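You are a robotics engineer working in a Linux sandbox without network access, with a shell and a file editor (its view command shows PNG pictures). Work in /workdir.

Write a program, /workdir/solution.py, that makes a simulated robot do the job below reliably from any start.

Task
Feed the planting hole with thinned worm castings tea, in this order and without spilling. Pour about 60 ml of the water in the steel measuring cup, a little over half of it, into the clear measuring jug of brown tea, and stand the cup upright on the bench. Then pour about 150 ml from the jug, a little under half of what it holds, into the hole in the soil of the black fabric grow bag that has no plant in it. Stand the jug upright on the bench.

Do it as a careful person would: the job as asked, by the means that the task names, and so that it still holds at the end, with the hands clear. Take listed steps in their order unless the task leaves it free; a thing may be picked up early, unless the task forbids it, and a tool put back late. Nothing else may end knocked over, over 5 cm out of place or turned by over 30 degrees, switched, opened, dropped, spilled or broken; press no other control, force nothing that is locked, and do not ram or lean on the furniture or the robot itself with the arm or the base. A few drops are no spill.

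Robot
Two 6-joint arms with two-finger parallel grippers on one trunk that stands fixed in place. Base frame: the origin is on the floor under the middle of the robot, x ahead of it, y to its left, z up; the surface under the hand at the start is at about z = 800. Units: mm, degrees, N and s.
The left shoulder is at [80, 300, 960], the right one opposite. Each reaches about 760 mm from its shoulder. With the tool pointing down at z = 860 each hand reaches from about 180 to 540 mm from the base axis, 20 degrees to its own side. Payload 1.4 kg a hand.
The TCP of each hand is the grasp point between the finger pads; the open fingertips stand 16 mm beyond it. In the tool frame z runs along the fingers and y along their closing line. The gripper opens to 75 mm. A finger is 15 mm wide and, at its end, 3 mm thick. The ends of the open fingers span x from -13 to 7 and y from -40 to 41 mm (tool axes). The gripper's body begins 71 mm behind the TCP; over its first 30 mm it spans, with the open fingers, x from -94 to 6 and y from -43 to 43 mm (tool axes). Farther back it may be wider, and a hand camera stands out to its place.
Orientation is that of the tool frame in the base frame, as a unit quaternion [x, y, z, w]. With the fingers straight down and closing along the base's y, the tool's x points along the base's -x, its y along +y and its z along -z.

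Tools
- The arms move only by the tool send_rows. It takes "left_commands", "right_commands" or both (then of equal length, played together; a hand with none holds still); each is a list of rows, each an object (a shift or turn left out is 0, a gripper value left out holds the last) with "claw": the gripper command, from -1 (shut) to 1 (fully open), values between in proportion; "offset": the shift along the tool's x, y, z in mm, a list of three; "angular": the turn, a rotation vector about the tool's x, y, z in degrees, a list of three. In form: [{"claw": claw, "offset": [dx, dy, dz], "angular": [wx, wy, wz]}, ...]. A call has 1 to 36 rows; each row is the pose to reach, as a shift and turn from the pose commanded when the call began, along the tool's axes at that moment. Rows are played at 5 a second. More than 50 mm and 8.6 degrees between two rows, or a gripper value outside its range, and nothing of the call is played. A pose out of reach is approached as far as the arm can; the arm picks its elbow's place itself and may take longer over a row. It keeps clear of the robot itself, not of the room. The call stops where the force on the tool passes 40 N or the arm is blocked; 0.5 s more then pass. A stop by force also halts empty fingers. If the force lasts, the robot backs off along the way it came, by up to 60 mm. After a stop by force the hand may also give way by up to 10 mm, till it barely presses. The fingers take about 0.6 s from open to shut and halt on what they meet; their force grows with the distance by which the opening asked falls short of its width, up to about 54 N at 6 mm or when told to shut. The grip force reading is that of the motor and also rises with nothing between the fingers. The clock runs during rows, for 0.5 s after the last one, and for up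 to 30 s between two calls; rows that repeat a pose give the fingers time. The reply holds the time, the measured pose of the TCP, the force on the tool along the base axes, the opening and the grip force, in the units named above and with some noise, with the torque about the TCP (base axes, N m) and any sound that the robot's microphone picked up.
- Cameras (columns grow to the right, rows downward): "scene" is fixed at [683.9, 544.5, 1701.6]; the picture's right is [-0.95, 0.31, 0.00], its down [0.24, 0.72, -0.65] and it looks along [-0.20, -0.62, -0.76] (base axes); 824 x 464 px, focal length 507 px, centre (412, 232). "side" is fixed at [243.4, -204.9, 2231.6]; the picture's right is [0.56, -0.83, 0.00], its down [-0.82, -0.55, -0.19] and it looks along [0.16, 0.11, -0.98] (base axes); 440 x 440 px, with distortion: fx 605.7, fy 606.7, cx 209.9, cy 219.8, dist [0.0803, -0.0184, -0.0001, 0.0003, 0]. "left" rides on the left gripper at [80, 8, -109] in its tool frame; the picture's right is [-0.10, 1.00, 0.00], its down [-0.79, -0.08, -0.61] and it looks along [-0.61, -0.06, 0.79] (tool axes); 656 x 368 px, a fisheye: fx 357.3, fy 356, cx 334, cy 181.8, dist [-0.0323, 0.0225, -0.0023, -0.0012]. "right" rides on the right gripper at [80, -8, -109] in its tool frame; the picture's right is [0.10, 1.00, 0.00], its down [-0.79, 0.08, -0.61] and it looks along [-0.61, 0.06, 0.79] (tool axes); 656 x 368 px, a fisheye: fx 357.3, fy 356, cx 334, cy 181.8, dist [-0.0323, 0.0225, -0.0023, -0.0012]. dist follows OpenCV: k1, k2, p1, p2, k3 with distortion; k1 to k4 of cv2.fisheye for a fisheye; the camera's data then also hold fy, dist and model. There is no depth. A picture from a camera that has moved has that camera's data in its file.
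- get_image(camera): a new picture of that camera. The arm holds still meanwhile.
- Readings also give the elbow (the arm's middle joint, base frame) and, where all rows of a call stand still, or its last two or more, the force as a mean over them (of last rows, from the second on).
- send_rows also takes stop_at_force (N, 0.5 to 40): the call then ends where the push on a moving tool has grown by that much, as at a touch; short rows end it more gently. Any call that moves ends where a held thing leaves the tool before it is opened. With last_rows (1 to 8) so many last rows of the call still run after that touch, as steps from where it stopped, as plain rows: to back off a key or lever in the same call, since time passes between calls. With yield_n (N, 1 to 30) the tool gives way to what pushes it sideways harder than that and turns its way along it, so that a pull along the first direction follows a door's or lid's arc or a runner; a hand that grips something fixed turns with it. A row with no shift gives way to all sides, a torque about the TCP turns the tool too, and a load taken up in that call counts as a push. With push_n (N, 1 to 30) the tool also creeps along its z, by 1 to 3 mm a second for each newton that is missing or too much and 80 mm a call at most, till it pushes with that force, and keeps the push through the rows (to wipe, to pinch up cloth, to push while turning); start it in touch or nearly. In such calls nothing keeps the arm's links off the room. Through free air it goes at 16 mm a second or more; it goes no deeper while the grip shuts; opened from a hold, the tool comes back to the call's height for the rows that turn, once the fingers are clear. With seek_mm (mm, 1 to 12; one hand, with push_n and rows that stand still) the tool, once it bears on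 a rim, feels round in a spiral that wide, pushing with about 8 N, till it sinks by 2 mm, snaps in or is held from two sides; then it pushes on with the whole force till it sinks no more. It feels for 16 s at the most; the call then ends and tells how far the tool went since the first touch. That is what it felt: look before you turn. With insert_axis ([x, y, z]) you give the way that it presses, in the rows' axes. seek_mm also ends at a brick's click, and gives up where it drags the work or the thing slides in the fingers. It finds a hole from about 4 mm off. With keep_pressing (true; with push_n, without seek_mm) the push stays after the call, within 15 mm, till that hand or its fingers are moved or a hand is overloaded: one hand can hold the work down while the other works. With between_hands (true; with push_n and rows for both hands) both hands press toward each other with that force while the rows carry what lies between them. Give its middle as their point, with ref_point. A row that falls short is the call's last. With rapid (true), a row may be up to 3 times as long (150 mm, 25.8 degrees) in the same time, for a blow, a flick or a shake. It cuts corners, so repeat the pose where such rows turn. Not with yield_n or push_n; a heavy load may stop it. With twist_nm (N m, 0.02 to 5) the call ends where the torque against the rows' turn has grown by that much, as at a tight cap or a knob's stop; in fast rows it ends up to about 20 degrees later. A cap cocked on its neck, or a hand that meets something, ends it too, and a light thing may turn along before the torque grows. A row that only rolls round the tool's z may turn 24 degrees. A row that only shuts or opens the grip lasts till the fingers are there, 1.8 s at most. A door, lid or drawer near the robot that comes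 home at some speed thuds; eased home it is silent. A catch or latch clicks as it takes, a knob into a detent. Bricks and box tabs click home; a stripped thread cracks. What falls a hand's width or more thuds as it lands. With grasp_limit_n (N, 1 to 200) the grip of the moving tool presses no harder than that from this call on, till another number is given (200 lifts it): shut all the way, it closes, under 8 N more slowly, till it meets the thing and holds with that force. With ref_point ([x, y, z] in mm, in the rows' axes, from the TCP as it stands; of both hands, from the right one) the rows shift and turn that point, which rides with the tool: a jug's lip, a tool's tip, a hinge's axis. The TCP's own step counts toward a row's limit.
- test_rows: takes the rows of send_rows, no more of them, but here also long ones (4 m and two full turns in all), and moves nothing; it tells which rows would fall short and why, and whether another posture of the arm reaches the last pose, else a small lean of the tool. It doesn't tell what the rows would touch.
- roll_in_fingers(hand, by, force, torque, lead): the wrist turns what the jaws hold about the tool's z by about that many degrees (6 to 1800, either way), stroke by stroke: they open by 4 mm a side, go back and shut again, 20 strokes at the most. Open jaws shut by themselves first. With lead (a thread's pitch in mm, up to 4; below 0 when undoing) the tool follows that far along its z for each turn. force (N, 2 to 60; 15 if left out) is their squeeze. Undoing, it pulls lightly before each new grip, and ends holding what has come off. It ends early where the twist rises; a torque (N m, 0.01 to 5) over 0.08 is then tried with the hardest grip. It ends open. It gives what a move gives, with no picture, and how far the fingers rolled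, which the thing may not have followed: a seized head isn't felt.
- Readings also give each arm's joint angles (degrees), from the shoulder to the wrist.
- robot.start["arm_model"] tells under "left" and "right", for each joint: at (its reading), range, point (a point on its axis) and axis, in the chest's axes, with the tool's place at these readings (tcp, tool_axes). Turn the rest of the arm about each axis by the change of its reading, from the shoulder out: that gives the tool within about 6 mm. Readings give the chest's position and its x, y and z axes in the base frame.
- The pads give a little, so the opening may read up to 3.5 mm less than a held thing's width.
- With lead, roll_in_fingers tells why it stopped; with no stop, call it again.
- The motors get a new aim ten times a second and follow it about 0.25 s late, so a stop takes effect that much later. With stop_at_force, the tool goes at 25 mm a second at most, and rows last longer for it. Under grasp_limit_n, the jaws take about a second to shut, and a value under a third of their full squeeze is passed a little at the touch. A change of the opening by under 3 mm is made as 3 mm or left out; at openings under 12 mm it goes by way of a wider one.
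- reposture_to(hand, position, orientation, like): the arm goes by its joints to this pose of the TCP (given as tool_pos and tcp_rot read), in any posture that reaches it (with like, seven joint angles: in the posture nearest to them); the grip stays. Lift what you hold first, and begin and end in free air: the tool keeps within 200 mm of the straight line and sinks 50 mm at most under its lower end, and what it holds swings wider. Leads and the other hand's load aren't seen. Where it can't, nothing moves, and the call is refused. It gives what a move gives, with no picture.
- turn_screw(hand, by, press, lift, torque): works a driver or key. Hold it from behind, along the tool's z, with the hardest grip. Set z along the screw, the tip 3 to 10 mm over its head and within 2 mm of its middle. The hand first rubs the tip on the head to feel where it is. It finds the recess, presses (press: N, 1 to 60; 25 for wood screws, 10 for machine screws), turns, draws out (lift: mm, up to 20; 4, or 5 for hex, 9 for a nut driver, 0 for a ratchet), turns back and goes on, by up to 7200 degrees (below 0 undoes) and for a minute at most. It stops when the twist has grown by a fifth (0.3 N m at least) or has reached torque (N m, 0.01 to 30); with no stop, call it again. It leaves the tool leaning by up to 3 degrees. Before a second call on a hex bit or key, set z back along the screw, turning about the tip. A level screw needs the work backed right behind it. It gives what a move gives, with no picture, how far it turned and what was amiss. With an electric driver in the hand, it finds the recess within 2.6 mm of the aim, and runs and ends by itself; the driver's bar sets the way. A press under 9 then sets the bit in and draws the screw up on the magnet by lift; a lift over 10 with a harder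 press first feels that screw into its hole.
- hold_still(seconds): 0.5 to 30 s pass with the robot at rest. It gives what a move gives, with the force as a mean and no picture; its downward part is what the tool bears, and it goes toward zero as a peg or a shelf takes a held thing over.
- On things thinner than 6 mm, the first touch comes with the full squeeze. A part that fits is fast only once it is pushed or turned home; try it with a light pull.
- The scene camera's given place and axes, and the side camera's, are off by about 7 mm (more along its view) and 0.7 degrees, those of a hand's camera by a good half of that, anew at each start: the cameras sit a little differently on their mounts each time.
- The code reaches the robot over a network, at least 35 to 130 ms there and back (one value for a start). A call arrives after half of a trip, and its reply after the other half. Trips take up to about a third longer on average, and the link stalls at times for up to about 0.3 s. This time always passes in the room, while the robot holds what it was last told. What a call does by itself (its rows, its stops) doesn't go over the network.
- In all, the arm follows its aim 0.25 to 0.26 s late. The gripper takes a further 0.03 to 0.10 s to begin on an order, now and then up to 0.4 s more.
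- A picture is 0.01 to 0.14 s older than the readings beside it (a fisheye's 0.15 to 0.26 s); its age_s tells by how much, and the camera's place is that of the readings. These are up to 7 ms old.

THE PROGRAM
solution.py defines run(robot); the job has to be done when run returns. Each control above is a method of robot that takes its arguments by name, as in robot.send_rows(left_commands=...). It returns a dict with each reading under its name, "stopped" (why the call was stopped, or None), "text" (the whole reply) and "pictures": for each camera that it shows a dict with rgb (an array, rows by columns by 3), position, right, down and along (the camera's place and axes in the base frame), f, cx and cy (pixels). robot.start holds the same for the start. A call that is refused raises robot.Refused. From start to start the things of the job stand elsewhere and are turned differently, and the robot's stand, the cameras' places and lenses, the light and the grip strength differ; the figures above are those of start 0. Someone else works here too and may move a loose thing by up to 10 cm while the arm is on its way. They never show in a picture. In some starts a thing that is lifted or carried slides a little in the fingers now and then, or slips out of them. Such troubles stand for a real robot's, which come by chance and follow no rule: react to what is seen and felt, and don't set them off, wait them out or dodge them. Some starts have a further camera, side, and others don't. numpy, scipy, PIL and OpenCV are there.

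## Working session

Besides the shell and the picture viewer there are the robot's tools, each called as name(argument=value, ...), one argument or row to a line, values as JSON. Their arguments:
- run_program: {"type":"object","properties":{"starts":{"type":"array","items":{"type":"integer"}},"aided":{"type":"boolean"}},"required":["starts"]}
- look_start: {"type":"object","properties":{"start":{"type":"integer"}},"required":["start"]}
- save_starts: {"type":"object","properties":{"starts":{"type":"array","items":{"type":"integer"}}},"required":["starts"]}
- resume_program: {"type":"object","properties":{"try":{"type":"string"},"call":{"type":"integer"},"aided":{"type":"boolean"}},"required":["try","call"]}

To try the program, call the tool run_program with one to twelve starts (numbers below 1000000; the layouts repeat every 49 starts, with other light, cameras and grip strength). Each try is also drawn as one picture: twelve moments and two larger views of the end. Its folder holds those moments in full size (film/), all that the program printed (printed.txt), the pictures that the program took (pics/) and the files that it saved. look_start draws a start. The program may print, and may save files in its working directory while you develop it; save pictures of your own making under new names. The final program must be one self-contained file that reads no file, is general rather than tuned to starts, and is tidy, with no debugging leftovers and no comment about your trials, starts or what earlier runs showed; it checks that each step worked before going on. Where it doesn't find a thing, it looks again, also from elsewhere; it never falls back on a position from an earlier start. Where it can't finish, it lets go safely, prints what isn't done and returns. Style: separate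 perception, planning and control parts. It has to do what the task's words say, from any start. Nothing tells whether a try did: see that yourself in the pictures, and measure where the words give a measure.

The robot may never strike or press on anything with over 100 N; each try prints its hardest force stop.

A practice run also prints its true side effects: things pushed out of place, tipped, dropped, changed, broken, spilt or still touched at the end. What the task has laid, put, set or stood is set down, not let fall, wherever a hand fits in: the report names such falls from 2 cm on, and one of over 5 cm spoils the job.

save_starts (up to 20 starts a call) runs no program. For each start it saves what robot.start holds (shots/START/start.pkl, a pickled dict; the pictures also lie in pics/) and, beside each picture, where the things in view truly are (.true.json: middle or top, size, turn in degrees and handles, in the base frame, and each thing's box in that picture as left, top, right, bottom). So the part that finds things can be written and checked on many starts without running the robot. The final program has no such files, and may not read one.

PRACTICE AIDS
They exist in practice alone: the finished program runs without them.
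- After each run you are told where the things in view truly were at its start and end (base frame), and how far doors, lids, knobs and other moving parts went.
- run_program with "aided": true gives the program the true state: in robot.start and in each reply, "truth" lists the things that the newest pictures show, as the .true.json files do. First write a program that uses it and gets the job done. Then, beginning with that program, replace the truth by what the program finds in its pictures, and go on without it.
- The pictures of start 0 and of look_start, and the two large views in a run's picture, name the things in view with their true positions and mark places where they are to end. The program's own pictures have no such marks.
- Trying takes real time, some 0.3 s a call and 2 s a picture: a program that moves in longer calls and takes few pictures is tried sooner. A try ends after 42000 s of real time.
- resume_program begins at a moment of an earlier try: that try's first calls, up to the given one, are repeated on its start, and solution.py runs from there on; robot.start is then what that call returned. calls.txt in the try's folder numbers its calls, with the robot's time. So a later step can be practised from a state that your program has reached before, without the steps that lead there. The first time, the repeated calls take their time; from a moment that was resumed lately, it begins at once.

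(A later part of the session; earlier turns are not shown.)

```bash
cd /workdir && wc -l src/*.py && cat dev/build.sh && cat src/a_geometry.py src/b_robot.py src/c_shapes.py
```

```text
  123 src/a_geometry.py
   86 src/b_robot.py
  108 src/c_shapes.py
  504 src/d_perception.py
  563 src/e_planning.py
  281 src/f_control.py
  381 src/g_job.py
 2046 total
#!/bin/sh
cd /workdir; if [ "$1" = final ]; then cat src/[a-z]_*.py > solution.py; else cat src/[a-z]_*.py dev/hooks.py > solution.py; fi
python3 -c "import ast;ast.parse(open('solution.py').read())"
"""Thin the worm castings tea with water from the cup, then feed the planting hole with it.

Parts: geometry, the robot's model, the things' shapes, perception, planning, control, the job.
Lengths are in mm, angles in degrees and volumes in ml; a pose is a 4 x 4 matrix.
"""
from copy import copy
from dataclasses import dataclass
from functools import cached_property

import cv2
import numpy as np
from scipy import ndimage
from scipy.spatial.transform import Rotation


class Trouble(Exception):
    """A step could not be done."""


class Mishap(Trouble):
    """Something has happened that trying again cannot mend."""


# ======================================================================================
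# Geometry. The functions also take stacks of angles, points and poses.
# ======================================================================================

def shift(x, y, z):
    offset = np.stack(np.broadcast_arrays(x, y, z), -1)
    pose = np.tile(np.eye(4), offset.shape[:-1] + (1, 1))
    pose[..., :3, 3] = offset
    return pose


def turn(axis, degrees):
    i, j = {"x": (1, 2), "y": (2, 0), "z": (0, 1)}[axis]
    angle = np.radians(degrees)
    pose = np.tile(np.eye(4), np.shape(angle) + (1, 1))
    pose[..., i, i] = pose[..., j, j] = np.cos(angle)
    pose[..., j, i] = np.sin(angle)
    pose[..., i, j] = -np.sin(angle)
    return pose


def pose_of(axes, origin):
    pose = np.eye(4)
    pose[:3, :3], pose[:3, 3] = axes, origin
    return pose


def nudge(six):
    """The pose of a shift followed by a rotation vector."""
    if np.ndim(six) == 1:
        return pose_of(cv2.Rodrigues(np.radians(six[3:]))[0], six[:3])
    poses = shift(*six[:, :3].T)
    poses[:, :3, :3] = Rotation.from_rotvec(six[:, 3:], degrees=True).as_matrix()
    return poses


def inverse(pose):
    back = np.zeros_like(pose)
    back[..., :3, :3] = np.swapaxes(pose[..., :3, :3], -1, -2)
    back[..., :3, 3] = -(back[..., :3, :3] @ pose[..., :3, 3:])[..., 0]
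    back[..., 3, 3] = 1
    return back


def place(pose, points):
    """Points (n x 3) of a pose's frame, in the frame that the pose is given in."""
    return np.asarray(points, float) @ np.swapaxes(pose[..., :3, :3], -1, -2) + pose[..., None, :3, 3]


def length(vectors):
    return np.linalg.norm(vectors, axis=-1)


def wrap(degrees):
    return (degrees + 180) % 360 - 180


def bearing(vector):
    return np.degrees(np.arctan2(vector[..., 1], vector[..., 0]))


def tilt_of(pose):
    return np.degrees(np.arccos(np.clip(pose[..., 2, 2], -1, 1)))


def angle_between(a, b):
    trace = (a[..., :3, :3] * b[..., :3, :3]).sum((-1, -2))
    return np.degrees(np.arccos(np.clip((trace - 1) / 2, -1, 1)))


def apart(a, b):
    """The distance over the ground between two poses."""
    return length(a[..., :2, 3] - b[..., :2, 3])


def polar(radius, degrees, z):
    angle = np.radians(degrees)
    return np.stack(np.broadcast_arrays(radius * np.cos(angle), radius * np.sin(angle), z), -1)


def circle(radius, z, count):
    return polar(radius, np.arange(count) * 360 / count, z)


def grid(*axes):
    """Every combination of the axes' values, as one flat array per axis."""
    return [a.ravel() for a in np.meshgrid(*axes, indexing="ij")]


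def blend(a, b, count=12):
    """Poses on the straight way from one pose to another."""
    spin = Rotation.from_matrix(a[:3, :3].T @ b[:3, :3]).as_rotvec()
    return np.array([pose_of(a[:3, :3] @ cv2.Rodrigues(spin * u)[0], a[:3, 3] * (1 - u) + b[:3, 3] * u)
                     for u in np.linspace(0, 1, count)])


def resample(path, known, wanted):
    return np.stack([np.interp(wanted, known, column) for column in np.transpose(path)], -1)


# ======================================================================================
# The robot's model
# ======================================================================================

UPPER_ARM, FOREARM, ELBOW_BEND, WRIST, HAND_LENGTH, HAND_OFFSET = 264.0, 252.3, 13.75, 75.0, 165.3, 44.0
SHOULDER_OFFSET = 20.0
JOINT_LOW = np.array([-148, -88, 18, -88, -80, -118.0])
JOINT_HIGH = np.array([148, 118, 175, 88, 80, 118.0])
FULL_OPENING = 75.0

# Balls (x, y, z, radius) that cover the arm, each in its link's frame; a finger's y counts from its pad.
UPPER_ARM_BALLS = np.array([(0, 0, 120, 50), (0, 0, 190, 50), (0, 0, 264, 65.0)])
FOREARM_BALLS = np.array([(-40, 0, 50, 55), (-35, 0, 120, 48), (-18, 0, 185, 45), (0, 0, 252, 48.0)])
WRIST_BALLS = np.array([(0, 0, 40, 42), (0, 0, 75, 42), (-45, 0, 75, 38.0)])
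HAND_BALLS = np.array([(-44, 0, -125, 36), (-72, 25, -86, 24), (-72, -25, -86, 24), (-15, 28, -86, 24),
                       (-15, -28, -86, 24), (-12, 0, -84, 24), (86, 0, -116, 20), (48, 0, -122, 14),
                       (14, 0, -125, 14.0)])
FINGER_BALLS = np.array([(-64, 18, -62, 26), (-18, 20, -58, 26), (-38, 12, -36, 18), (-13, 14, -32, 19),
                         (-7, 7, -10, 13), (-2, 2, 8, 9.0)])


class Arm:
    """Kinematics and state of one arm. Joint angles are the motors'; the links stand `bias` from them."""

    def __init__(self, side):
        self.side = side
        self.sign = 1 if side == "right" else -1
        self.base = np.array([60.0, -300.0 * self.sign, 960.0])
        self.bias = np.zeros(6)
        self.q, self.opening, self.held = np.zeros(6), FULL_OPENING, None

    def frames(self, q, bias=None):
        """Frames of the upper arm, forearm, wrist, hand and tool."""
        q = np.moveaxis(q + (self.bias if bias is None else bias), -1, 0)
        upper = shift(*self.base) @ turn("z", q[0]) @ shift(SHOULDER_OFFSET, 0, 0) @ turn("y", q[1])
        fore = upper @ shift(0, 0, UPPER_ARM) @ turn("y", q[2] - ELBOW_BEND)
        wrist = fore @ shift(0, 0, FOREARM) @ turn("y", q[3] + ELBOW_BEND)
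        hand = wrist @ shift(0, 0, WRIST) @ turn("x", q[4])
        return upper, fore, wrist, hand, hand @ turn("z", q[5]) @ shift(HAND_OFFSET, 0, HAND_LENGTH)

    def tool(self, q, bias=None):
        return self.frames(q, bias)[-1]

    def solve(self, tool, bias=None):
        """Joint angles for a tool pose, and how far (in degrees) they are from any limit."""
        axes = tool[..., :3, :3]
        wrist = tool[..., :3, 3] - axes @ [HAND_OFFSET, 0, HAND_LENGTH] - self.base
        yaw = np.radians(bearing(wrist))
        out, across = polar(1, np.degrees(yaw), 0), polar(1, np.degrees(yaw) + 90, 0)
        fingers = axes[..., 2]
        swing = -np.arcsin(np.clip((fingers * across).sum(-1), -1, 1))
        pitch = np.arctan2((fingers * out).sum(-1), fingers[..., 2])
        pitch = np.where(pitch < -0.5, pitch + 2 * np.pi, pitch)
        unrolled = polar(np.cos(pitch), np.degrees(yaw), -np.sin(pitch))
        roll = np.arctan2(-(unrolled * axes[..., 1]).sum(-1), (unrolled * axes[..., 0]).sum(-1))
        far = length(wrist[..., :2]) - SHOULDER_OFFSET - WRIST * np.sin(pitch)
        high = wrist[..., 2] - WRIST * np.cos(pitch)
        span = np.hypot(far, high)
        elbow = np.arccos(np.clip((span ** 2 - UPPER_ARM ** 2 - FOREARM ** 2) / (2 * UPPER_ARM * FOREARM), -1, 1))
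        shoulder = np.arctan2(far, high) - np.arctan2(FOREARM * np.sin(elbow), UPPER_ARM + FOREARM * np.cos(elbow))
        q = np.degrees(np.stack([yaw, shoulder, elbow, pitch - shoulder - elbow, swing, roll], -1))
        q = q + [0, 0, ELBOW_BEND, -ELBOW_BEND, 0, 0] - (self.bias if bias is None else bias)
        return q, np.where(span < UPPER_ARM + FOREARM, self.leeway(q).min(-1), -90)

    @staticmethod
    def leeway(q):
        return np.minimum(q - JOINT_LOW, JOINT_HIGH - q)

    def balls(self, q, opening=None):
        """Centres and radii of the balls that cover the arm; the fingers' come last."""
        upper, fore, wrist, _, tool = self.frames(q)
        finger = FINGER_BALLS + [0, (self.opening if opening is None else opening) / 2, 0, 0]
        parts = [(upper, UPPER_ARM_BALLS), (fore, FOREARM_BALLS), (wrist, WRIST_BALLS), (tool, HAND_BALLS),
                 (tool, finger), (tool, finger * [1, -1, 1, 1])]
        return (np.concatenate([place(frame, balls[:, :3]) for frame, balls in parts], -2),
                np.concatenate([balls[:, 3] for _, balls in parts]))

    def torques(self, q, weight, point):
        """The joint torques (N m) that bear a weight (N) at a point of the tool frame."""
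        upper, fore, wrist, hand, tool = self.frames(q)
        at = place(tool, [point])[..., 0, :]
        hinges = ((upper, 1), (fore, 1), (wrist, 1), (hand, 0), (hand, 2))
        levers = [np.cross(link[..., :3, axis], at - link[..., :3, 3])[..., 2] for link, axis in hinges]
        return np.stack([0 * levers[0]] + levers, -1) * np.asarray(weight)[..., None] / 1000


# ======================================================================================
# The things' shapes. A thing's frame is at the middle of its foot, z up, x along its handle.
# ======================================================================================

BENCH = 800.0
SOLID = -1e4  # inner radius of a ring that has no hole


@dataclass(frozen=True)
class Cone:
    """The part of a thing that shows dark against the bench; its radius at height z is radius + flare * z."""
    radius: float
    flare: float
    floor: float
    top: float
    top_spread: float
    roughness: float  # how far it is from that shape, as a share of its size
    shine: float = 0.0  # how much an edge counts that is brighter inside


@dataclass(frozen=True, eq=False)
class Shape:
    name: str
    height: float
    rim: float  # radius
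    cone: Cone
    rings: tuple  # upright rings (x, inner radius, outer radius, top) that cover it


@dataclass(frozen=True, eq=False)
class Vessel(Shape):
    taper: float  # how far the wall leans out
    pinch_depth: float  # how far under the rim its wall is pinched
    straddle: float  # the opening that the fingers come for it with
    skin: np.ndarray  # points on its outside
    weight: float  # N, when empty
    carry_tilt: float  # it can lean this far without losing a drop
    strokes: list  # straight edges of its handle and spout
    faintness: float  # how faint those may be in a picture
    bowl: tuple  # its inside: radius at height 0, flare, floor, and the lip's distance from the axis
    tilts: tuple  # that a pour may go through
    lag: float  # how much farther than that shape suggests it commonly has to be tipped


CUP = Vessel("cup", 52.0, 39.0, Cone(39, 0, 52, 52, 0.1, 0.002, shine=0.8),
             ((0, SOLID, 40, 52), (56, SOLID, 16, 52), (84, SOLID, 16, 52), (110, SOLID, 16, 52)),
             taper=2.0, pinch_depth=10.0, straddle=42.0, weight=0.7, carry_tilt=12.0, faintness=0.02,
             bowl=(36, 0.04, 2, 38), tilts=(12, 30, 50, 72), lag=2.0,
             strokes=[[(46, 8.5 * side, 51), (115, 11 * side, 51)] for side in (-1, 1)],
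             skin=np.vstack([circle(37, 0, 10), circle(39, 52, 10), [(65, 0, 50), (95, 0, 50), (123, 0, 50)]]))
JUG = Vessel("jug", 144.5, 59.5, Cone(46.46, 0.08, 5.2, 46, 8, 0),
             ((0, 56, 61, 145), (0, SOLID, 58, 100), (-58, SOLID, 15, 145), (82, SOLID, 20, 142)),
             taper=4.5, pinch_depth=18.0, straddle=32.0, weight=1.5, carry_tilt=42.0, faintness=0.008,
             bowl=(46.46, 0.08, 5.2, 72), tilts=(40, 55, 66, 76), lag=2.6,
             strokes=[[(x0, y0 * side, z0), (x1, y1 * side, z1)] for side in (-1, 1) for x0, y0, z0, x1, y1, z1 in (
                 (101, 11, 122, 100, 11, 75), (100, 11, 75, 98, 11, 30), (89, 11, 118, 88, 11, 30),
                 (60, 11, 141, 90, 11, 139), (-58, 16, 144, -71, 3, 144))],
             skin=np.vstack([circle(48, 0, 12), circle(54, 72, 12), circle(60, 145, 12),
                             [(-72, 0, 144), (98, 0, 28), (100, 0, 80), (101, 0, 135)]]))
BAG = Shape("bag", 236.0, 157.0, Cone(153, 0.03, 10, 230, 4, 0.03),
            ((0, 137, 177, 246), (0, 100, 170, 155), (0, SOLID, 170, 50)))

SPOUT = np.array([-72.0, 0.0, 144.0])
HANDLE_BAR = 93.5  # how far the upright bar of the jug's handle is from its axis
WATER_WEIGHT = 0.00981  # N per ml


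def tea_radius(z):
    return JUG.cone.radius + JUG.cone.flare * z


def tea_volume(level):
    return np.pi * (tea_radius(level) ** 3 - tea_radius(JUG.cone.floor) ** 3) / (3 * JUG.cone.flare) / 1000


def tea_level(volume):
    levels = np.arange(JUG.height)
    return float(np.interp(volume, tea_volume(levels), levels))


def printed_scale():
    """Points of the red lines and figures on the jug's wall."""
    heights = (37.2, 52.4, 67.3, 81.5, 95.5, 108.8, 122.0)
    points = [(azimuth, z) for k, z in enumerate(heights)
              for azimuth in np.arange(-112, -101.5 if k % 2 else -93.8, 0.5)]
    for z, figure in zip(heights[::2], ("250", "500", "750", "1000")):
        page = cv2.putText(np.zeros((20, 50), np.uint8), figure, (2, 15), cv2.FONT_HERSHEY_SIMPLEX, 0.4, 1)
        down, along = ((pixels - pixels.min()) / np.ptp(pixels) for pixels in np.nonzero(page))
        width, height = (13.2, 5.4) if len(figure) == 3 else (14.2, 4.4)
        points += zip(-90.7 + width * along, z + height * (0.5 - down))
    azimuth, z = np.transpose(points)
    return polar(tea_radius(z) + 2, azimuth, z)


SCALE = printed_scale()


def pouring_tilt(shape, volume):
    """The tilt at which a vessel has room for just so much behind its lip."""
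    radius, flare, floor, lip = shape.bowl
    tilts = np.arange(89.0, 10.0, -0.5)
    z = np.arange(floor + 0.25, shape.height, 0.5)
    shore = lip - (shape.height - z) / np.tan(np.radians(tilts))[:, None]
    half_arc = np.arccos(np.clip(shore / (radius + flare * z), -1, 1))
    kept = ((radius + flare * z) ** 2 * (half_arc - np.sin(2 * half_arc) / 2)).sum(1) * 0.5 / 1000
    return float(np.interp(volume, kept, tilts))
```

```bash
cd /workdir && cat src/f_control.py
```

```text
# ======================================================================================
# Control
# ======================================================================================

STIFFNESS = np.radians([80, 80, 80, 10, 10, 10])  # N m per degree
PLAY = np.array([0.2, 0.5, 0.3, 0.22, 0.3, 0.33])  # friction leaves each joint this far behind its command
MOST_ROWS = 36
EMPTY = 1.0  # shut fingers that read less than this hold nothing
SLID = 0.6  # a change of the opening by more than this tells that the held vessel has moved
WAVER = 4.0  # a shift or turn in the fingers has to be greater than this to be told from a picture
MOST_SLIDE = 24.0  # a vessel that has slid farther is stood down and taken anew
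PARKED = np.array([10.0, -35, 90, 70, 0, 0])
CARRY, CREEP = 0.6, 0.25  # paces


def read_arm(arm, reply):
    reading = pose_of(Rotation.from_quat(reply[f"{arm.side}_tcp_rot"]).as_matrix(), reply[f"{arm.side}_tool_pos"])
    arm.q, arm.opening = arm.solve(reading, bias=0)[0], reply[f"{arm.side}_opening"]


class Drive:
    """Drives one arm along paths of joint angles, making up for its friction and its sag under a load."""

    def __init__(self, robot, arm):
        self.robot, self.arm, self.side = robot, arm, arm.side
        self.other = None  # the other arm's drive
        self.weight = 0.0  # the load that the commands allow for
        self.slack = np.zeros(6)  # which way each joint last went, -1 to 1
        self.trim = np.zeros(6)
        self.sent, self.aim = arm.tool(arm.q, bias=0), arm.q

    @property
    def tool(self):
        return self.arm.tool(self.arm.q)

    @property
    def holding(self):
        return self.arm.held is not None and self.arm.opening > EMPTY

    def _sag(self, q, weight):
        held = self.arm.held
        if not self.holding:
            return 0.0
        centre = place(inverse(held.grip), [(0, 0, 0.3 * held.shape.height)])[0]
        return self.arm.torques(q, weight, centre) / STIFFNESS

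    def _rows(self, commands, claws=None):
        rows = []
        for k, command in enumerate(commands):
            step = inverse(self.sent) @ command
            rows.append({"offset": step[:3, 3].tolist(),
                         "angular": Rotation.from_matrix(step[:3, :3]).as_rotvec(degrees=True).tolist()})
            if claws is not None:
                rows[-1]["claw"] = float(claws[k])
        return {f"{self.side}_commands": rows}

    def _read(self, reply):
        for drive in (self, self.other):
            read_arm(drive.arm, reply)

    def _halt(self, reason):
        """A call has not gone as sent: take up both arms' commands from where the arms have come to rest."""
        self._read(self.robot.hold_still(seconds=1.5))
        for drive in (self, self.other):
            drive.aim, drive.slack, drive.trim = drive.arm.q, np.zeros(6), np.zeros(6)
            drive.sent = drive.arm.tool(drive.aim + drive._sag(drive.aim, drive.weight), bias=0)
        raise Trouble(f"the {self.side} arm's move ended early ({reason})")

    def _send(self, commands, claws=None):
        try:
            reply = self.robot.send_rows(**self._rows(commands, claws))
        except self.robot.Refused as refusal:
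            reply = {"stopped": f"refused: {refusal}"}
        hitch = reply["stopped"] or next((reply[key] for key in reply if "out of reach" in key), None)
        if hitch:
            self._halt(hitch)
        self.sent = commands[-1]
        self._read(reply)

    def allows(self, path):
        """Whether the robot would follow a path to its end."""
        reply = self.robot.test_rows(**self._rows(self.arm.tool(path, bias=0)))
        return not any("fall short" in key for key in reply)

    def _play(self, aims, weights, trims):
        if self.arm.held and not self.holding:
            raise Trouble(f"the {self.arm.held.shape.name} is not in the fingers")
        slacks = []
        for step in np.diff(np.vstack([self.aim, aims]), axis=0):
            self.slack = np.clip(self.slack + step / (1.5 * PLAY), -1, 1)
            slacks.append(self.slack)
        self.aim, self.weight, self.trim = aims[-1], weights[-1], trims[-1]
        self._send(self.arm.tool(aims + PLAY * slacks + trims + self._sag(aims, weights), bias=0))

    def follow(self, path, pace=1.0, weight=None, seconds=0.6):
        """Go along a path, easing in and out, while the load allowed for changes to `weight`."""
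        path = np.vstack([self.aim, path])
        tools = self.arm.tool(path)
        steps = np.maximum(length(np.diff(tools[:, :3, 3], axis=0)) / 36, angle_between(tools[:-1], tools[1:]) / 5.5)
        progress = np.r_[0, np.cumsum(steps / pace + 1e-6)]
        rows = max(1.5 * progress[-1], 5 * seconds)
        calls = int(np.ceil(rows / MOST_ROWS))
        time = np.linspace(0, 1, int(np.ceil(rows / calls)) + 1)[1:]
        before, after, trim = self.weight, self.weight if weight is None else weight, self.trim
        fading = min(progress[-1] * pace / 5, 1)
        for call in range(calls):
            done = (call + time ** 2 * (3 - 2 * time)) / calls
            self._play(resample(path, progress, done * progress[-1]), before + (after - before) * done,
                       trim * (1 - fading * done[:, None]))

    def settle(self, within=2.5):
        """Trim the command until the joints are where they are meant to be."""
        for _ in range(4):
            wanted = self.arm.tool(self.aim)
            if length(wanted[:3, 3] - self.tool[:3, 3]) < within and angle_between(wanted, self.tool) < within / 3:
                return
            trims = self.trim + np.linspace(0.25, 1, 4)[:, None] * np.clip(self.aim - self.arm.q, -2, 2)
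            self._play(np.tile(self.aim, (4, 1)), np.full(4, self.weight), trims)

    def relax(self):
        """Command the joints to where they are, so that the arm stops pushing."""
        commands = np.linspace(self.arm.solve(self.sent, bias=0)[0], self.arm.q, 6)[1:]
        self.aim, self.weight, self.slack, self.trim = self.arm.q, 0.0, np.zeros(6), np.zeros(6)
        self._send(self.arm.tool(commands, bias=0))

    def wait(self, seconds):
        reply = self.robot.hold_still(seconds=seconds)
        if reply["stopped"]:
            self._halt(reply["stopped"])
        self._read(reply)

    def grip(self, opening, step=8.0):
        """Bring the fingers to an opening, by at least `step` a row."""
        rows = max(int(abs(opening - self.arm.opening) / step), 1)
        claws = np.linspace(self.arm.opening, opening, rows + 1)[1:] * 2 / FULL_OPENING - 1
        self._send([self.sent] * rows, np.clip(claws, -1, 1))


class Eyes:
    """The robot's cameras."""

    def __init__(self, robot, *arms):
        self.robot, self.arms = robot, {arm.side: arm for arm in arms}
        self.cameras = {name: Camera(name, data, self.arms.get(name)) for name, data in robot.start["pictures"].items()}
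        self.fixed = [name for name in self.cameras if name not in self.arms]

    def snap(self, name, reply=None):
        rgb = (reply or self.robot.get_image(camera=name))["pictures"][name]["rgb"]
        balls = [arm.balls(arm.q) for arm in self.arms.values()]
        return Picture(self.cameras[name], rgb, *(np.concatenate(part) for part in zip(*balls)))


class Hand(Drive):
    """The moves of one hand through the room."""

    def __init__(self, robot, arm, planner, eyes):
        super().__init__(robot, arm)
        self.planner, self.eyes = planner, eyes
        self.firm_grip, self.firm_opening = np.eye(4), FULL_OPENING  # when the fingers shut
        self.seen_opening = FULL_OPENING  # when the grip last showed

    def try_move(self, goal):
        path = plan_path(self.arm, self.aim, goal, self.planner.room(self.arm), self.arm.held)
        if path is None or arm_gap(self.arm, path, self.other.arm) < 3 * BERTH and not self.allows(path[1:]):
            return False
        self.follow(path, CARRY if self.arm.held else 1.0)
        return True

    def move(self, goal):
        if not self.try_move(goal):
            self.other.park()
            if not self.try_move(goal):
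                raise Trouble(f"no free way for the {self.side} arm")
        self.settle()

    def park(self):
        goal = PARKED * [-self.arm.sign, 1, 1, 1, 1, 1]
        if self.arm.held is None and length(goal - self.aim) > 1:
            self.try_move(goal)

    def slide(self, tool, pace=CREEP, **options):
        self.follow(straight_path(self.arm, blend(self.arm.tool(self.aim), tool)), pace, **options)

    def back_off(self, distance=STANDOFF):
        """Draw the fingers back along their length, as far as there is room for the arm."""
        q, leeway = self.arm.solve(self.arm.tool(self.aim) @ shift(0, 0, -np.arange(0, distance + 1, 10)))
        gaps = self.planner.room(self.arm).gaps(*self.arm.balls(q))[:, :-2 * len(FINGER_BALLS)].min(-1)
        free = (leeway > min(1, leeway[0] - 1)) & (gaps > min(0, gaps[0] - 3))
        self.follow(q[np.logical_and.accumulate(free)], 0.4)

    def see_grip(self):
        """Update how the cup sits in the fingers, if the hand's camera shows that."""
        held = self.arm.held
        grip = seen_grip(self.eyes.snap(self.side), self.tool, held.grip) if held.shape is CUP else None
        if grip is not None:
            self.seen_opening = self.arm.opening
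            if max(angle_between(grip, held.grip), length(grip[:3, 3] - held.grip[:3, 3])) > WAVER:
                held.grip = grip

    def check_grip(self):
        """The fingers come closer together as a curved wall slides towards their tips."""
        self.see_grip()
        held, opening = self.arm.held, self.arm.opening
        unseen = held.shape is CUP and abs(opening - self.seen_opening) > 2 * SLID
        if unseen or opening < 0.6 * self.firm_opening or length((held.grip - self.firm_grip)[:3, 3]) > MOST_SLIDE:
            raise Trouble(f"the {held.shape.name} has slid in the fingers")

    def lift(self, held, volume):
        """Shut the fingers on a vessel and raise it just clear of the bench."""
        self.grip(0, step=3.5)
        self.arm.held, self.firm_grip = held, held.grip
        self.firm_opening = self.seen_opening = self.arm.opening
        self.slide(LIFT @ held.origin @ held.grip, weight=held.shape.weight + WATER_WEIGHT * volume, seconds=4)
        self.settle()
        self.check_grip()

    def carry(self, pose):
        goal, leeway = self.arm.solve(pose @ self.arm.held.grip)
        if leeway < 0:
            raise Trouble(f"the {self.side} arm cannot reach with the {self.arm.held.shape.name}")
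        self.move(goal)

    def set_down(self, pose):
        """Lower the held vessel onto its place until the bench holds the hand up, and let go."""
        self.other.park()
        self.carry(LIFT @ pose)
        self.see_grip()
        tool = pose @ self.arm.held.grip
        self.slide(LIFT @ tool)
        self.settle(1.5)
        for height in range(32, -17, -8):
            self.slide(shift(0, 0, height) @ tool, seconds=0.8)
            if self.tool[2, 3] > tool[2, 3] + height + 14:
                break
        self.slide(shift(0, 0, self.tool[2, 3] - tool[2, 3] - 7) @ tool, weight=0.0, seconds=3)
        self.let_go()

    def let_go(self):
        held = self.arm.held
        self.planner.scene.put(held.shape, held.pose(self.tool), gently=self.holding)
        self.arm.held = None
        self.relax()
        self.grip(held.shape.straddle, step=3.5)
        self.back_off()

    @property
    def tilt(self):
        return tilt_of(self.arm.held.pose(self.tool))

    def tip(self, pour, end, rate, weight=None):
        """Tip the held vessel about its lip, at `rate` degrees a second; gives the path."""
        start = tilt_of(self.arm.held.pose(self.arm.tool(self.aim)))
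        path = straight_path(self.arm, pour.pose(np.linspace(start, end, 12)) @ self.arm.held.grip)
        self.follow(path, CARRY, weight, seconds=max(abs(end - start) / rate, 0.6))
        return path

    def dose(self, pour, dosing):
        """Tip the held vessel for one go, and back the same way; the go is cut short if it slides in the fingers."""
        shape, way = self.arm.held.shape, [self.aim]
        begin, end, amount = dosing.next_go()
        self.check_grip()
        try:
            way.extend(self.tip(pour, begin - 7, 8))
            self.check_grip()
            way.extend(self.tip(pour, begin - 4, 2))
            self.settle()
            self.planner.scene.refill(dosing.in_jug(amount / 2), spread=6)
            dosing.reached, tilt, opening = begin, end - 1.5, self.arm.opening
            way.extend(self.tip(pour, tilt, 4, shape.weight + WATER_WEIGHT * (dosing.content - amount)))
            for moment in range(10):
                dosing.reached = self.tilt
                if abs(self.arm.opening - opening) > SLID:
                    break
                if 0 < moment < 5 and self.tilt < end - 0.3:
                    tilt += 0.8 * (end - self.tilt)
                    way.extend(self.tip(pour, tilt, 2))
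                self.wait(0.5)
        finally:
            self.follow(way[::-1], CARRY, seconds=max((self.tilt - shape.tilts[0]) / 10, 0.6))
```

```bash
cd /workdir && cat src/g_job.py
```

```text
# ======================================================================================
# Looking: moving the cameras to where they can see
# ======================================================================================

class Lookout:
    def __init__(self, eyes, planner, left, right):
        self.eyes, self.planner, self.scene = eyes, planner, planner.scene
        self.left, self.right = left, right
        self.views = {side: Views.sample(eyes.cameras[side]) for side in eyes.arms}
        self.visited = {side: [] for side in eyes.arms}
        self.gauged = None  # the posture that the standing jug was last read from, and where it showed

    def examine(self, name, shapes, reply=None):
        """Take a picture and update these things from it; gives those that it showed."""
        picture = self.eyes.snap(name, reply)
        self.scene.pictures.append(picture)
        return [shape for shape in shapes if self.scene.look_for(picture, shape)]

    def go_view(self, hand, views, merit, fresh=True):
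        """Bring a hand to the best of these views, favouring near ones and, if `fresh`, ones unlike its last."""
        if hand.arm.opening < FULL_OPENING - 5:
            hand.grip(FULL_OPENING)
        merit = merit - length(views.q - hand.arm.q) / 6 - np.abs(views.q[:, 5]) / 10
        if fresh and self.visited[hand.side]:
            change = length(views.q[:, None] - self.visited[hand.side][-4:]).min(1)
            merit += change.clip(max=70) - 100 * (change < 5)
        for best in np.argsort(-merit)[:4]:
            if hand.try_move(views.q[best]):
                self.visited[hand.side].append(views.q[best])
                hand.wait(0.6)
                return True
        return False

    def look(self, hand, shape):
        """Look at a standing vessel from a new place, taking in the other too if it can; tells whether it showed."""
        others = self.planner.standing(JUG if shape is CUP else CUP)
        for ranges in (STEEP_VIEW, WIDE_VIEW) if shape is CUP else (WIDE_VIEW,):
            views, merit = self.planner.views_of(shape, self.views[hand.side], ranges)
            if len(views) < 5:
                continue
            for other in others:
                merit += 30 * views.framing(self.planner.landmarks(other), *WIDE_VIEW).all(-1)
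            if shape is JUG:
                merit += 30 * views.framing(place(self.planner.pose(JUG), circle(85, 100, 6))).mean(-1)
            if self.go_view(hand, views, merit):
                return shape in self.examine(hand.side, [shape] + others)
        return False

    def search(self, shape):
        """Look over the bench, where a thing is likeliest first, until it shows."""
        hand = self.left if self.right.arm.held else self.right
        known = self.scene.things.get(shape)
        x, y = grid(np.arange(230, 700, 35), np.arange(-560, 300, 35))
        spots = shift(x, y, BENCH + shape.cone.top)
        odds = np.exp(-0.5 * (length(spots[:, :2, 3] - (known.position[:2] if known else (430, -180))) / 150) ** 2)
        spots = place(spots, circle(shape.rim + 15, 0, 4))
        others = self.planner.standing(JUG) if shape is CUP else []
        for _ in range(8):
            views = self.views[hand.side]
            views = views[views.framing(spots[odds.argmax()], *WIDE_VIEW).all(-1)]
            views, gaps = views.roomy(self.planner.room(hand.arm))
            covered = views.framing(spots.reshape(-1, 3), (250, 560), (45, 90))
            covered = covered.reshape(len(views), len(spots), 4).all(-1)
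            gain = covered @ odds
            odds[odds.argmax()] *= 0.3
            if len(views) and self.go_view(hand, views, gaps / 2 + 200 * gain / (gain.max() + 1e-9)):
                if shape in self.examine(hand.side, others + [shape]):
                    return
                odds[covered[length(views.q - self.visited[hand.side][-1]).argmin()]] *= 0.15
        raise Trouble(f"the {shape.name} was not found standing on the bench")

    def find(self, hand, shape):
        if not self.look(hand, shape) and not self.look(hand, shape):
            self.search(shape)

    def locate(self, hand, shape):
        """Look at a vessel until its position and its yaw are sure."""
        for _ in range(8):
            self.find(hand, shape)
            if len(self.scene.sightings_of(shape)) >= 2 and self.scene.orient(shape) > SURE_YAW:
                return
        raise Trouble(f"the {shape.name}'s handle was not made out")

    def survey(self):
        """Find the three things, and learn from looks at them how each arm is off."""
        for hand in (self.right, self.left):
            hand.back_off(110)
            hand.park()
        for name in self.eyes.fixed:
            self.examine(name, (BAG, JUG))
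        for shape in (BAG, JUG):
            if shape not in self.scene.things:
                self.search(shape)
        self.look(self.right, JUG)
        self.search(CUP)
        for hand in (self.right, self.left):
            for shape in (JUG, CUP, JUG, CUP, JUG):
                self.look(hand, shape)
            if hand is self.right:
                self.locate(hand, CUP)
            hand.park()
        if self.scene.orient(JUG) < SURE_YAW:
            self.locate(self.right, JUG)

    def go_watch(self, hand, postures, fresh):
        """Bring a hand's camera to where it sees the tea from the side, clear of the other arm's postures."""
        for ranges in (LEVEL_VIEW, WIDE_VIEW):
            if self.go_view(hand, *self.planner.views_of(JUG, self.views[hand.side], ranges, postures), fresh):
                return

    def watch(self, hand, postures):
        """Have a hand's camera watch the standing jug, and see that it shows."""
        for attempt in range(3):
            self.go_watch(hand, postures, fresh=attempt > 0)
            if self.examine(hand.side, [JUG]):
                return
        raise Trouble("the jug does not show where it was")

    def confirm(self, hand, shape, pose):
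        """Where a vessel that a hand is about to take shows, if that is near this pose; else None."""
        if shape is CUP:
            clarity, seen = fit_cup(self.eyes.snap(hand.side), pose, pose, (6, 6, 3, 1, 1, 0, 3))
            if clarity < 0.42 + apart(seen, pose) / 100:
                return None
            return shift(*(seen - pose)[:2, 3] / 2, 0) @ pose
        shown = any(self.examine(name, [JUG]) for name in [hand.other.side] + self.eyes.fixed)
        return self.planner.pose(JUG) if shown and apart(self.planner.pose(JUG), pose) < MOVED else None

    def read_level(self, hand, postures, least, most):
        """The volume in the jug as a hand's camera sees it. That also shows if a held jug has slid down."""
        pose, holder = self.planner.pose(JUG), self.planner.holder(JUG)
        for _ in range(5):
            hand.wait(2)
            stand, freedom = pose[:3, 3], LIFTED if holder else WELL_SEEN
            if not holder and self.gauged and length(self.gauged[0] - hand.arm.q) < 0.5:
                stand, freedom = self.gauged[1], UNMOVED
            picture = self.eyes.snap(hand.side)
            tea = self.scene.gauge(picture, stand, least, most, freedom)
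            if tea is not None:
                if holder:
                    slid = sunk(picture, tea.position, pose[:3, 3])
                    holder.held.grip = shift(0, 0, slid * (slid > 1.5 * WAVER)) @ holder.held.grip
                elif length(tea.position[:2] - pose[:2, 3]) > 1.5 * MOVED:
                    break
                self.gauged = hand.arm.q, tea.stand.value
                return tea_volume(tea.top.value[0])
            self.go_watch(hand, postures, fresh=True)
        raise Trouble("the tea's level could not be read")

    def take_stock(self):
        """The volume in the standing jug, from a few looks at its side."""
        self.find(self.right, JUG)
        for _ in range(3):
            self.go_watch(self.right, (), fresh=True)
            self.examine(self.right.side, [JUG])
        return self.scene.tea


# ======================================================================================
# The job
# ======================================================================================

MOST_GOES, MOST_ATTEMPTS = 6, 6
HARMLESS_FALL = 100.0  # a vessel that slips out no higher than this may land standing


class Job:
    def __init__(self, robot):
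        self.robot, self.scene = robot, Scene()
        arms = Arm("left"), Arm("right")
        self.planner = Planner(self.scene, *arms)
        for arm in arms:
            read_arm(arm, robot.start)
        self.eyes = Eyes(robot, *arms)
        self.left, self.right = (Hand(robot, arm, self.planner, self.eyes) for arm in arms)
        self.left.other, self.right.other = self.right, self.left
        self.lookout = Lookout(self.eyes, self.planner, self.left, self.right)
        self.water = Dosing(CUP, wanted=60, tolerance=5, caution=24, trust=1.0)
        self.tea = Dosing(JUG, wanted=150, tolerance=12, caution=65, trust=0.7)
        self.doubted = None  # a pose at which a vessel did not show to the hand that came for it

    def take(self, hand, shape, grip, volume):
        """Grip a vessel, if it is still where it was seen, and lift it."""
        pose = self.planner.pose(shape)
        seen_again = self.doubted is not None and apart(self.doubted, pose) < MOVED / 2
        postures = hand.arm.solve(pose @ np.array([grip @ BACKED, grip]))[0]
        if shape is JUG:
            hand.park()
            self.lookout.watch(hand.other, postures)
            if apart(self.planner.pose(JUG), pose) > MOVED:
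                raise Trouble("the jug is not where it was")
        hand.grip(shape.straddle)
        hand.move(postures[0])
        for stage in (grip @ BACKED, grip):
            hand.slide(pose @ stage)
            hand.wait(0.5)
            seen = self.lookout.confirm(hand, shape, pose)
            if seen is not None:
                pose = seen
                hand.slide(pose @ stage)
            elif not seen_again:
                self.doubted = self.planner.pose(shape)
                raise Trouble(f"the {shape.name} does not show where it was")
            hand.settle(1.5)
        self.doubted = None
        hand.lift(Held(shape, grip, pose), volume)

    def measure(self, dosing, watcher, postures=()):
        dosing.record(self.lookout.read_level(watcher, postures, *dosing.plausible()))
        self.scene.refill(dosing.in_jug())

    def catch_up(self, dosing):
        """Note what the jug holds before a pour, or after a go that was broken off."""
        if dosing.zero is None:
            dosing.start = self.scene.tea
        elif dosing.reached is not None:
            dosing.recount(self.lookout.take_stock())

    def add_water(self):
        """Pour from the held cup into the jug, while the other hand's camera reads the level."""
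        hand, watcher, water = self.right, self.left, self.water
        self.lookout.locate(watcher, JUG)
        jug, pour = self.planner.pose(JUG), self.planner.pour(hand.arm)
        postures = hand.arm.solve(pour.pose(np.array(CUP.tilts)) @ hand.arm.held.grip)[0]
        self.lookout.watch(watcher, postures)
        if apart(self.planner.pose(JUG), jug) > MOVED:
            raise Trouble("the jug is not where it was")
        hand.move(postures[0])
        self.measure(water, watcher, postures)
        water.lag = None
        for _ in range(MOST_GOES):
            if water.finished:
                return
            hand.dose(pour, water)
            self.measure(water, watcher, postures)
        raise Trouble("too little water has run")

    def bring_jug(self, pose, grip):
        self.take(self.right, JUG, grip, self.scene.tea)
        self.right.set_down(pose)
        self.right.park()
        self.lookout.locate(self.left, JUG)

    def fetch_cup(self):
        better = self.planner.jug_for_cup()
        if better:
            self.bring_jug(*better)
            self.left.park()
            self.lookout.locate(self.right, CUP)
        score, grip = self.planner.cup_grip(self.planner.pose(JUG))
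        if score < 5:
            score, grip = self.planner.cup_grip(self.planner.pose(JUG), FAR_CUP_PINCHES)
        if score < 0:
            raise Trouble("the cup cannot be brought to the jug")
        self.take(self.right, CUP, grip, self.water.content)

    def thin_tea(self):
        self.catch_up(self.water)
        if not self.water.finished:
            self.fetch_cup()
            self.add_water()
            self.left.park()
            self.right.set_down(self.planner.cup_stand())
        self.lookout.locate(self.right, CUP)

    def fetch_jug(self):
        """Get the jug into the left hand, by way of the right one if need be."""
        self.lookout.locate(self.right, JUG)
        pose, grip, bringing = self.planner.jug_route()
        if bringing is not None:
            self.bring_jug(pose, bringing)
            grip = self.planner.jug_route(direct=True)[1]
        self.take(self.left, JUG, grip, self.scene.tea)

    def show_tea(self, stand):
        """Hold the jug just over a stand, and read its level with the other hand's camera."""
        self.left.carry(LIFT @ stand)
        self.lookout.go_watch(self.right, (), fresh=False)
        self.measure(self.tea, self.right)

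    def pour_tea(self, stand):
        """Pour from the held jug into the hole; between the goes, the level is read over the stand."""
        hand, tea = self.left, self.tea
        self.catch_up(tea)
        self.show_tea(stand)
        tea.lag = None
        for _ in range(MOST_GOES):
            if tea.finished:
                return
            hand.check_grip()
            for name in self.eyes.fixed:
                self.lookout.examine(name, [BAG])
            pour = self.planner.pour(hand.arm)
            postures = hand.arm.solve(pour.pose(np.array(JUG.tilts)) @ hand.arm.held.grip)[0]
            if arm_gap(hand.arm, postures, self.right.arm) < 3 * BERTH:
                self.right.park()
            hand.move(postures[0])
            hand.dose(pour, tea)
            self.show_tea(stand)
        raise Trouble("too little tea has run")

    def feed_hole(self):
        tea = self.tea
        self.catch_up(tea)
        if not tea.finished:
            self.fetch_jug()
            stand = self.planner.showing(self.lookout.views[self.right.side])
            self.pour_tea(stand)
            self.left.set_down(stand)
            self.left.park()
            self.scene.refill(tea.in_jug(), spread=1)
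            tea.recount(self.lookout.take_stock())
        if tea.done < tea.wanted - 2 * tea.tolerance:
            raise Trouble("too little tea has run")

    def free_hands(self):
        """Stand down what the hands hold, and draw them back."""
        for hand in (self.right, self.left):
            if hand.holding:
                hand.other.park()
                hand.set_down(self.planner.stand(hand.arm))
            elif hand.arm.held:
                hand.let_go()
            elif hand.arm.opening < FULL_OPENING - 5:
                hand.back_off()
        for hand in (self.right, self.left, self.right):
            hand.park()

    def recover(self):
        """Get back to empty hands, and find the vessels anew."""
        falls = {}
        for hand in (self.right, self.left):
            if hand.holding:
                for shape in self.planner.standing(CUP, JUG):
                    self.lookout.look(hand.other, shape)
            elif hand.arm.held:
                falls[hand.arm.held.shape] = hand.arm.held.pose(hand.tool)[2, 3] - BENCH
        self.free_hands()
        for shape, fall in falls.items():
            if fall > HARMLESS_FALL or not any(self.lookout.look(self.right, shape) for _ in range(4)):
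                raise Mishap(f"the {shape.name} has slipped out of the fingers and fallen")
        for shape in self.planner.standing(CUP, JUG):
            self.lookout.locate(self.right, shape)

    def attempt(self, *moves):
        """Make these moves in turn; gives the trouble that held them up, if any."""
        try:
            for move in moves:
                move()
        except (Trouble, self.robot.Refused) as trouble:
            print(f"Held up: {trouble}.")
            return trouble
        return None

    def see_through(self, step):
        """Do a step, trying again after troubles; tells whether it got done."""
        trouble = self.attempt(step)
        for _ in range(MOST_ATTEMPTS):
            if trouble is None or isinstance(trouble, Mishap):
                break
            trouble = self.attempt(self.recover, step)
        return trouble is None

    def do(self):
        steps = [("finding the things", self.lookout.survey),
                 ("adding the water to the tea and standing the cup", self.thin_tea),
                 ("pouring the tea into the hole and standing the jug", self.feed_hole)]
        for name in self.eyes.fixed:
            self.lookout.examine(name, (BAG, JUG), self.robot.start)
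        while steps and self.see_through(steps[0][1]):
            steps.pop(0)
        for _ in range(3):
            if self.attempt(self.free_hands) is None:
                break
        if steps:
            print("Not done:", "; ".join(words for words, _ in steps) + ".")
        print(f"Water added: {self.water.done:.0f} ml. Tea poured: {self.tea.done:.0f} ml.")


def run(robot):
    Job(robot).do()
```

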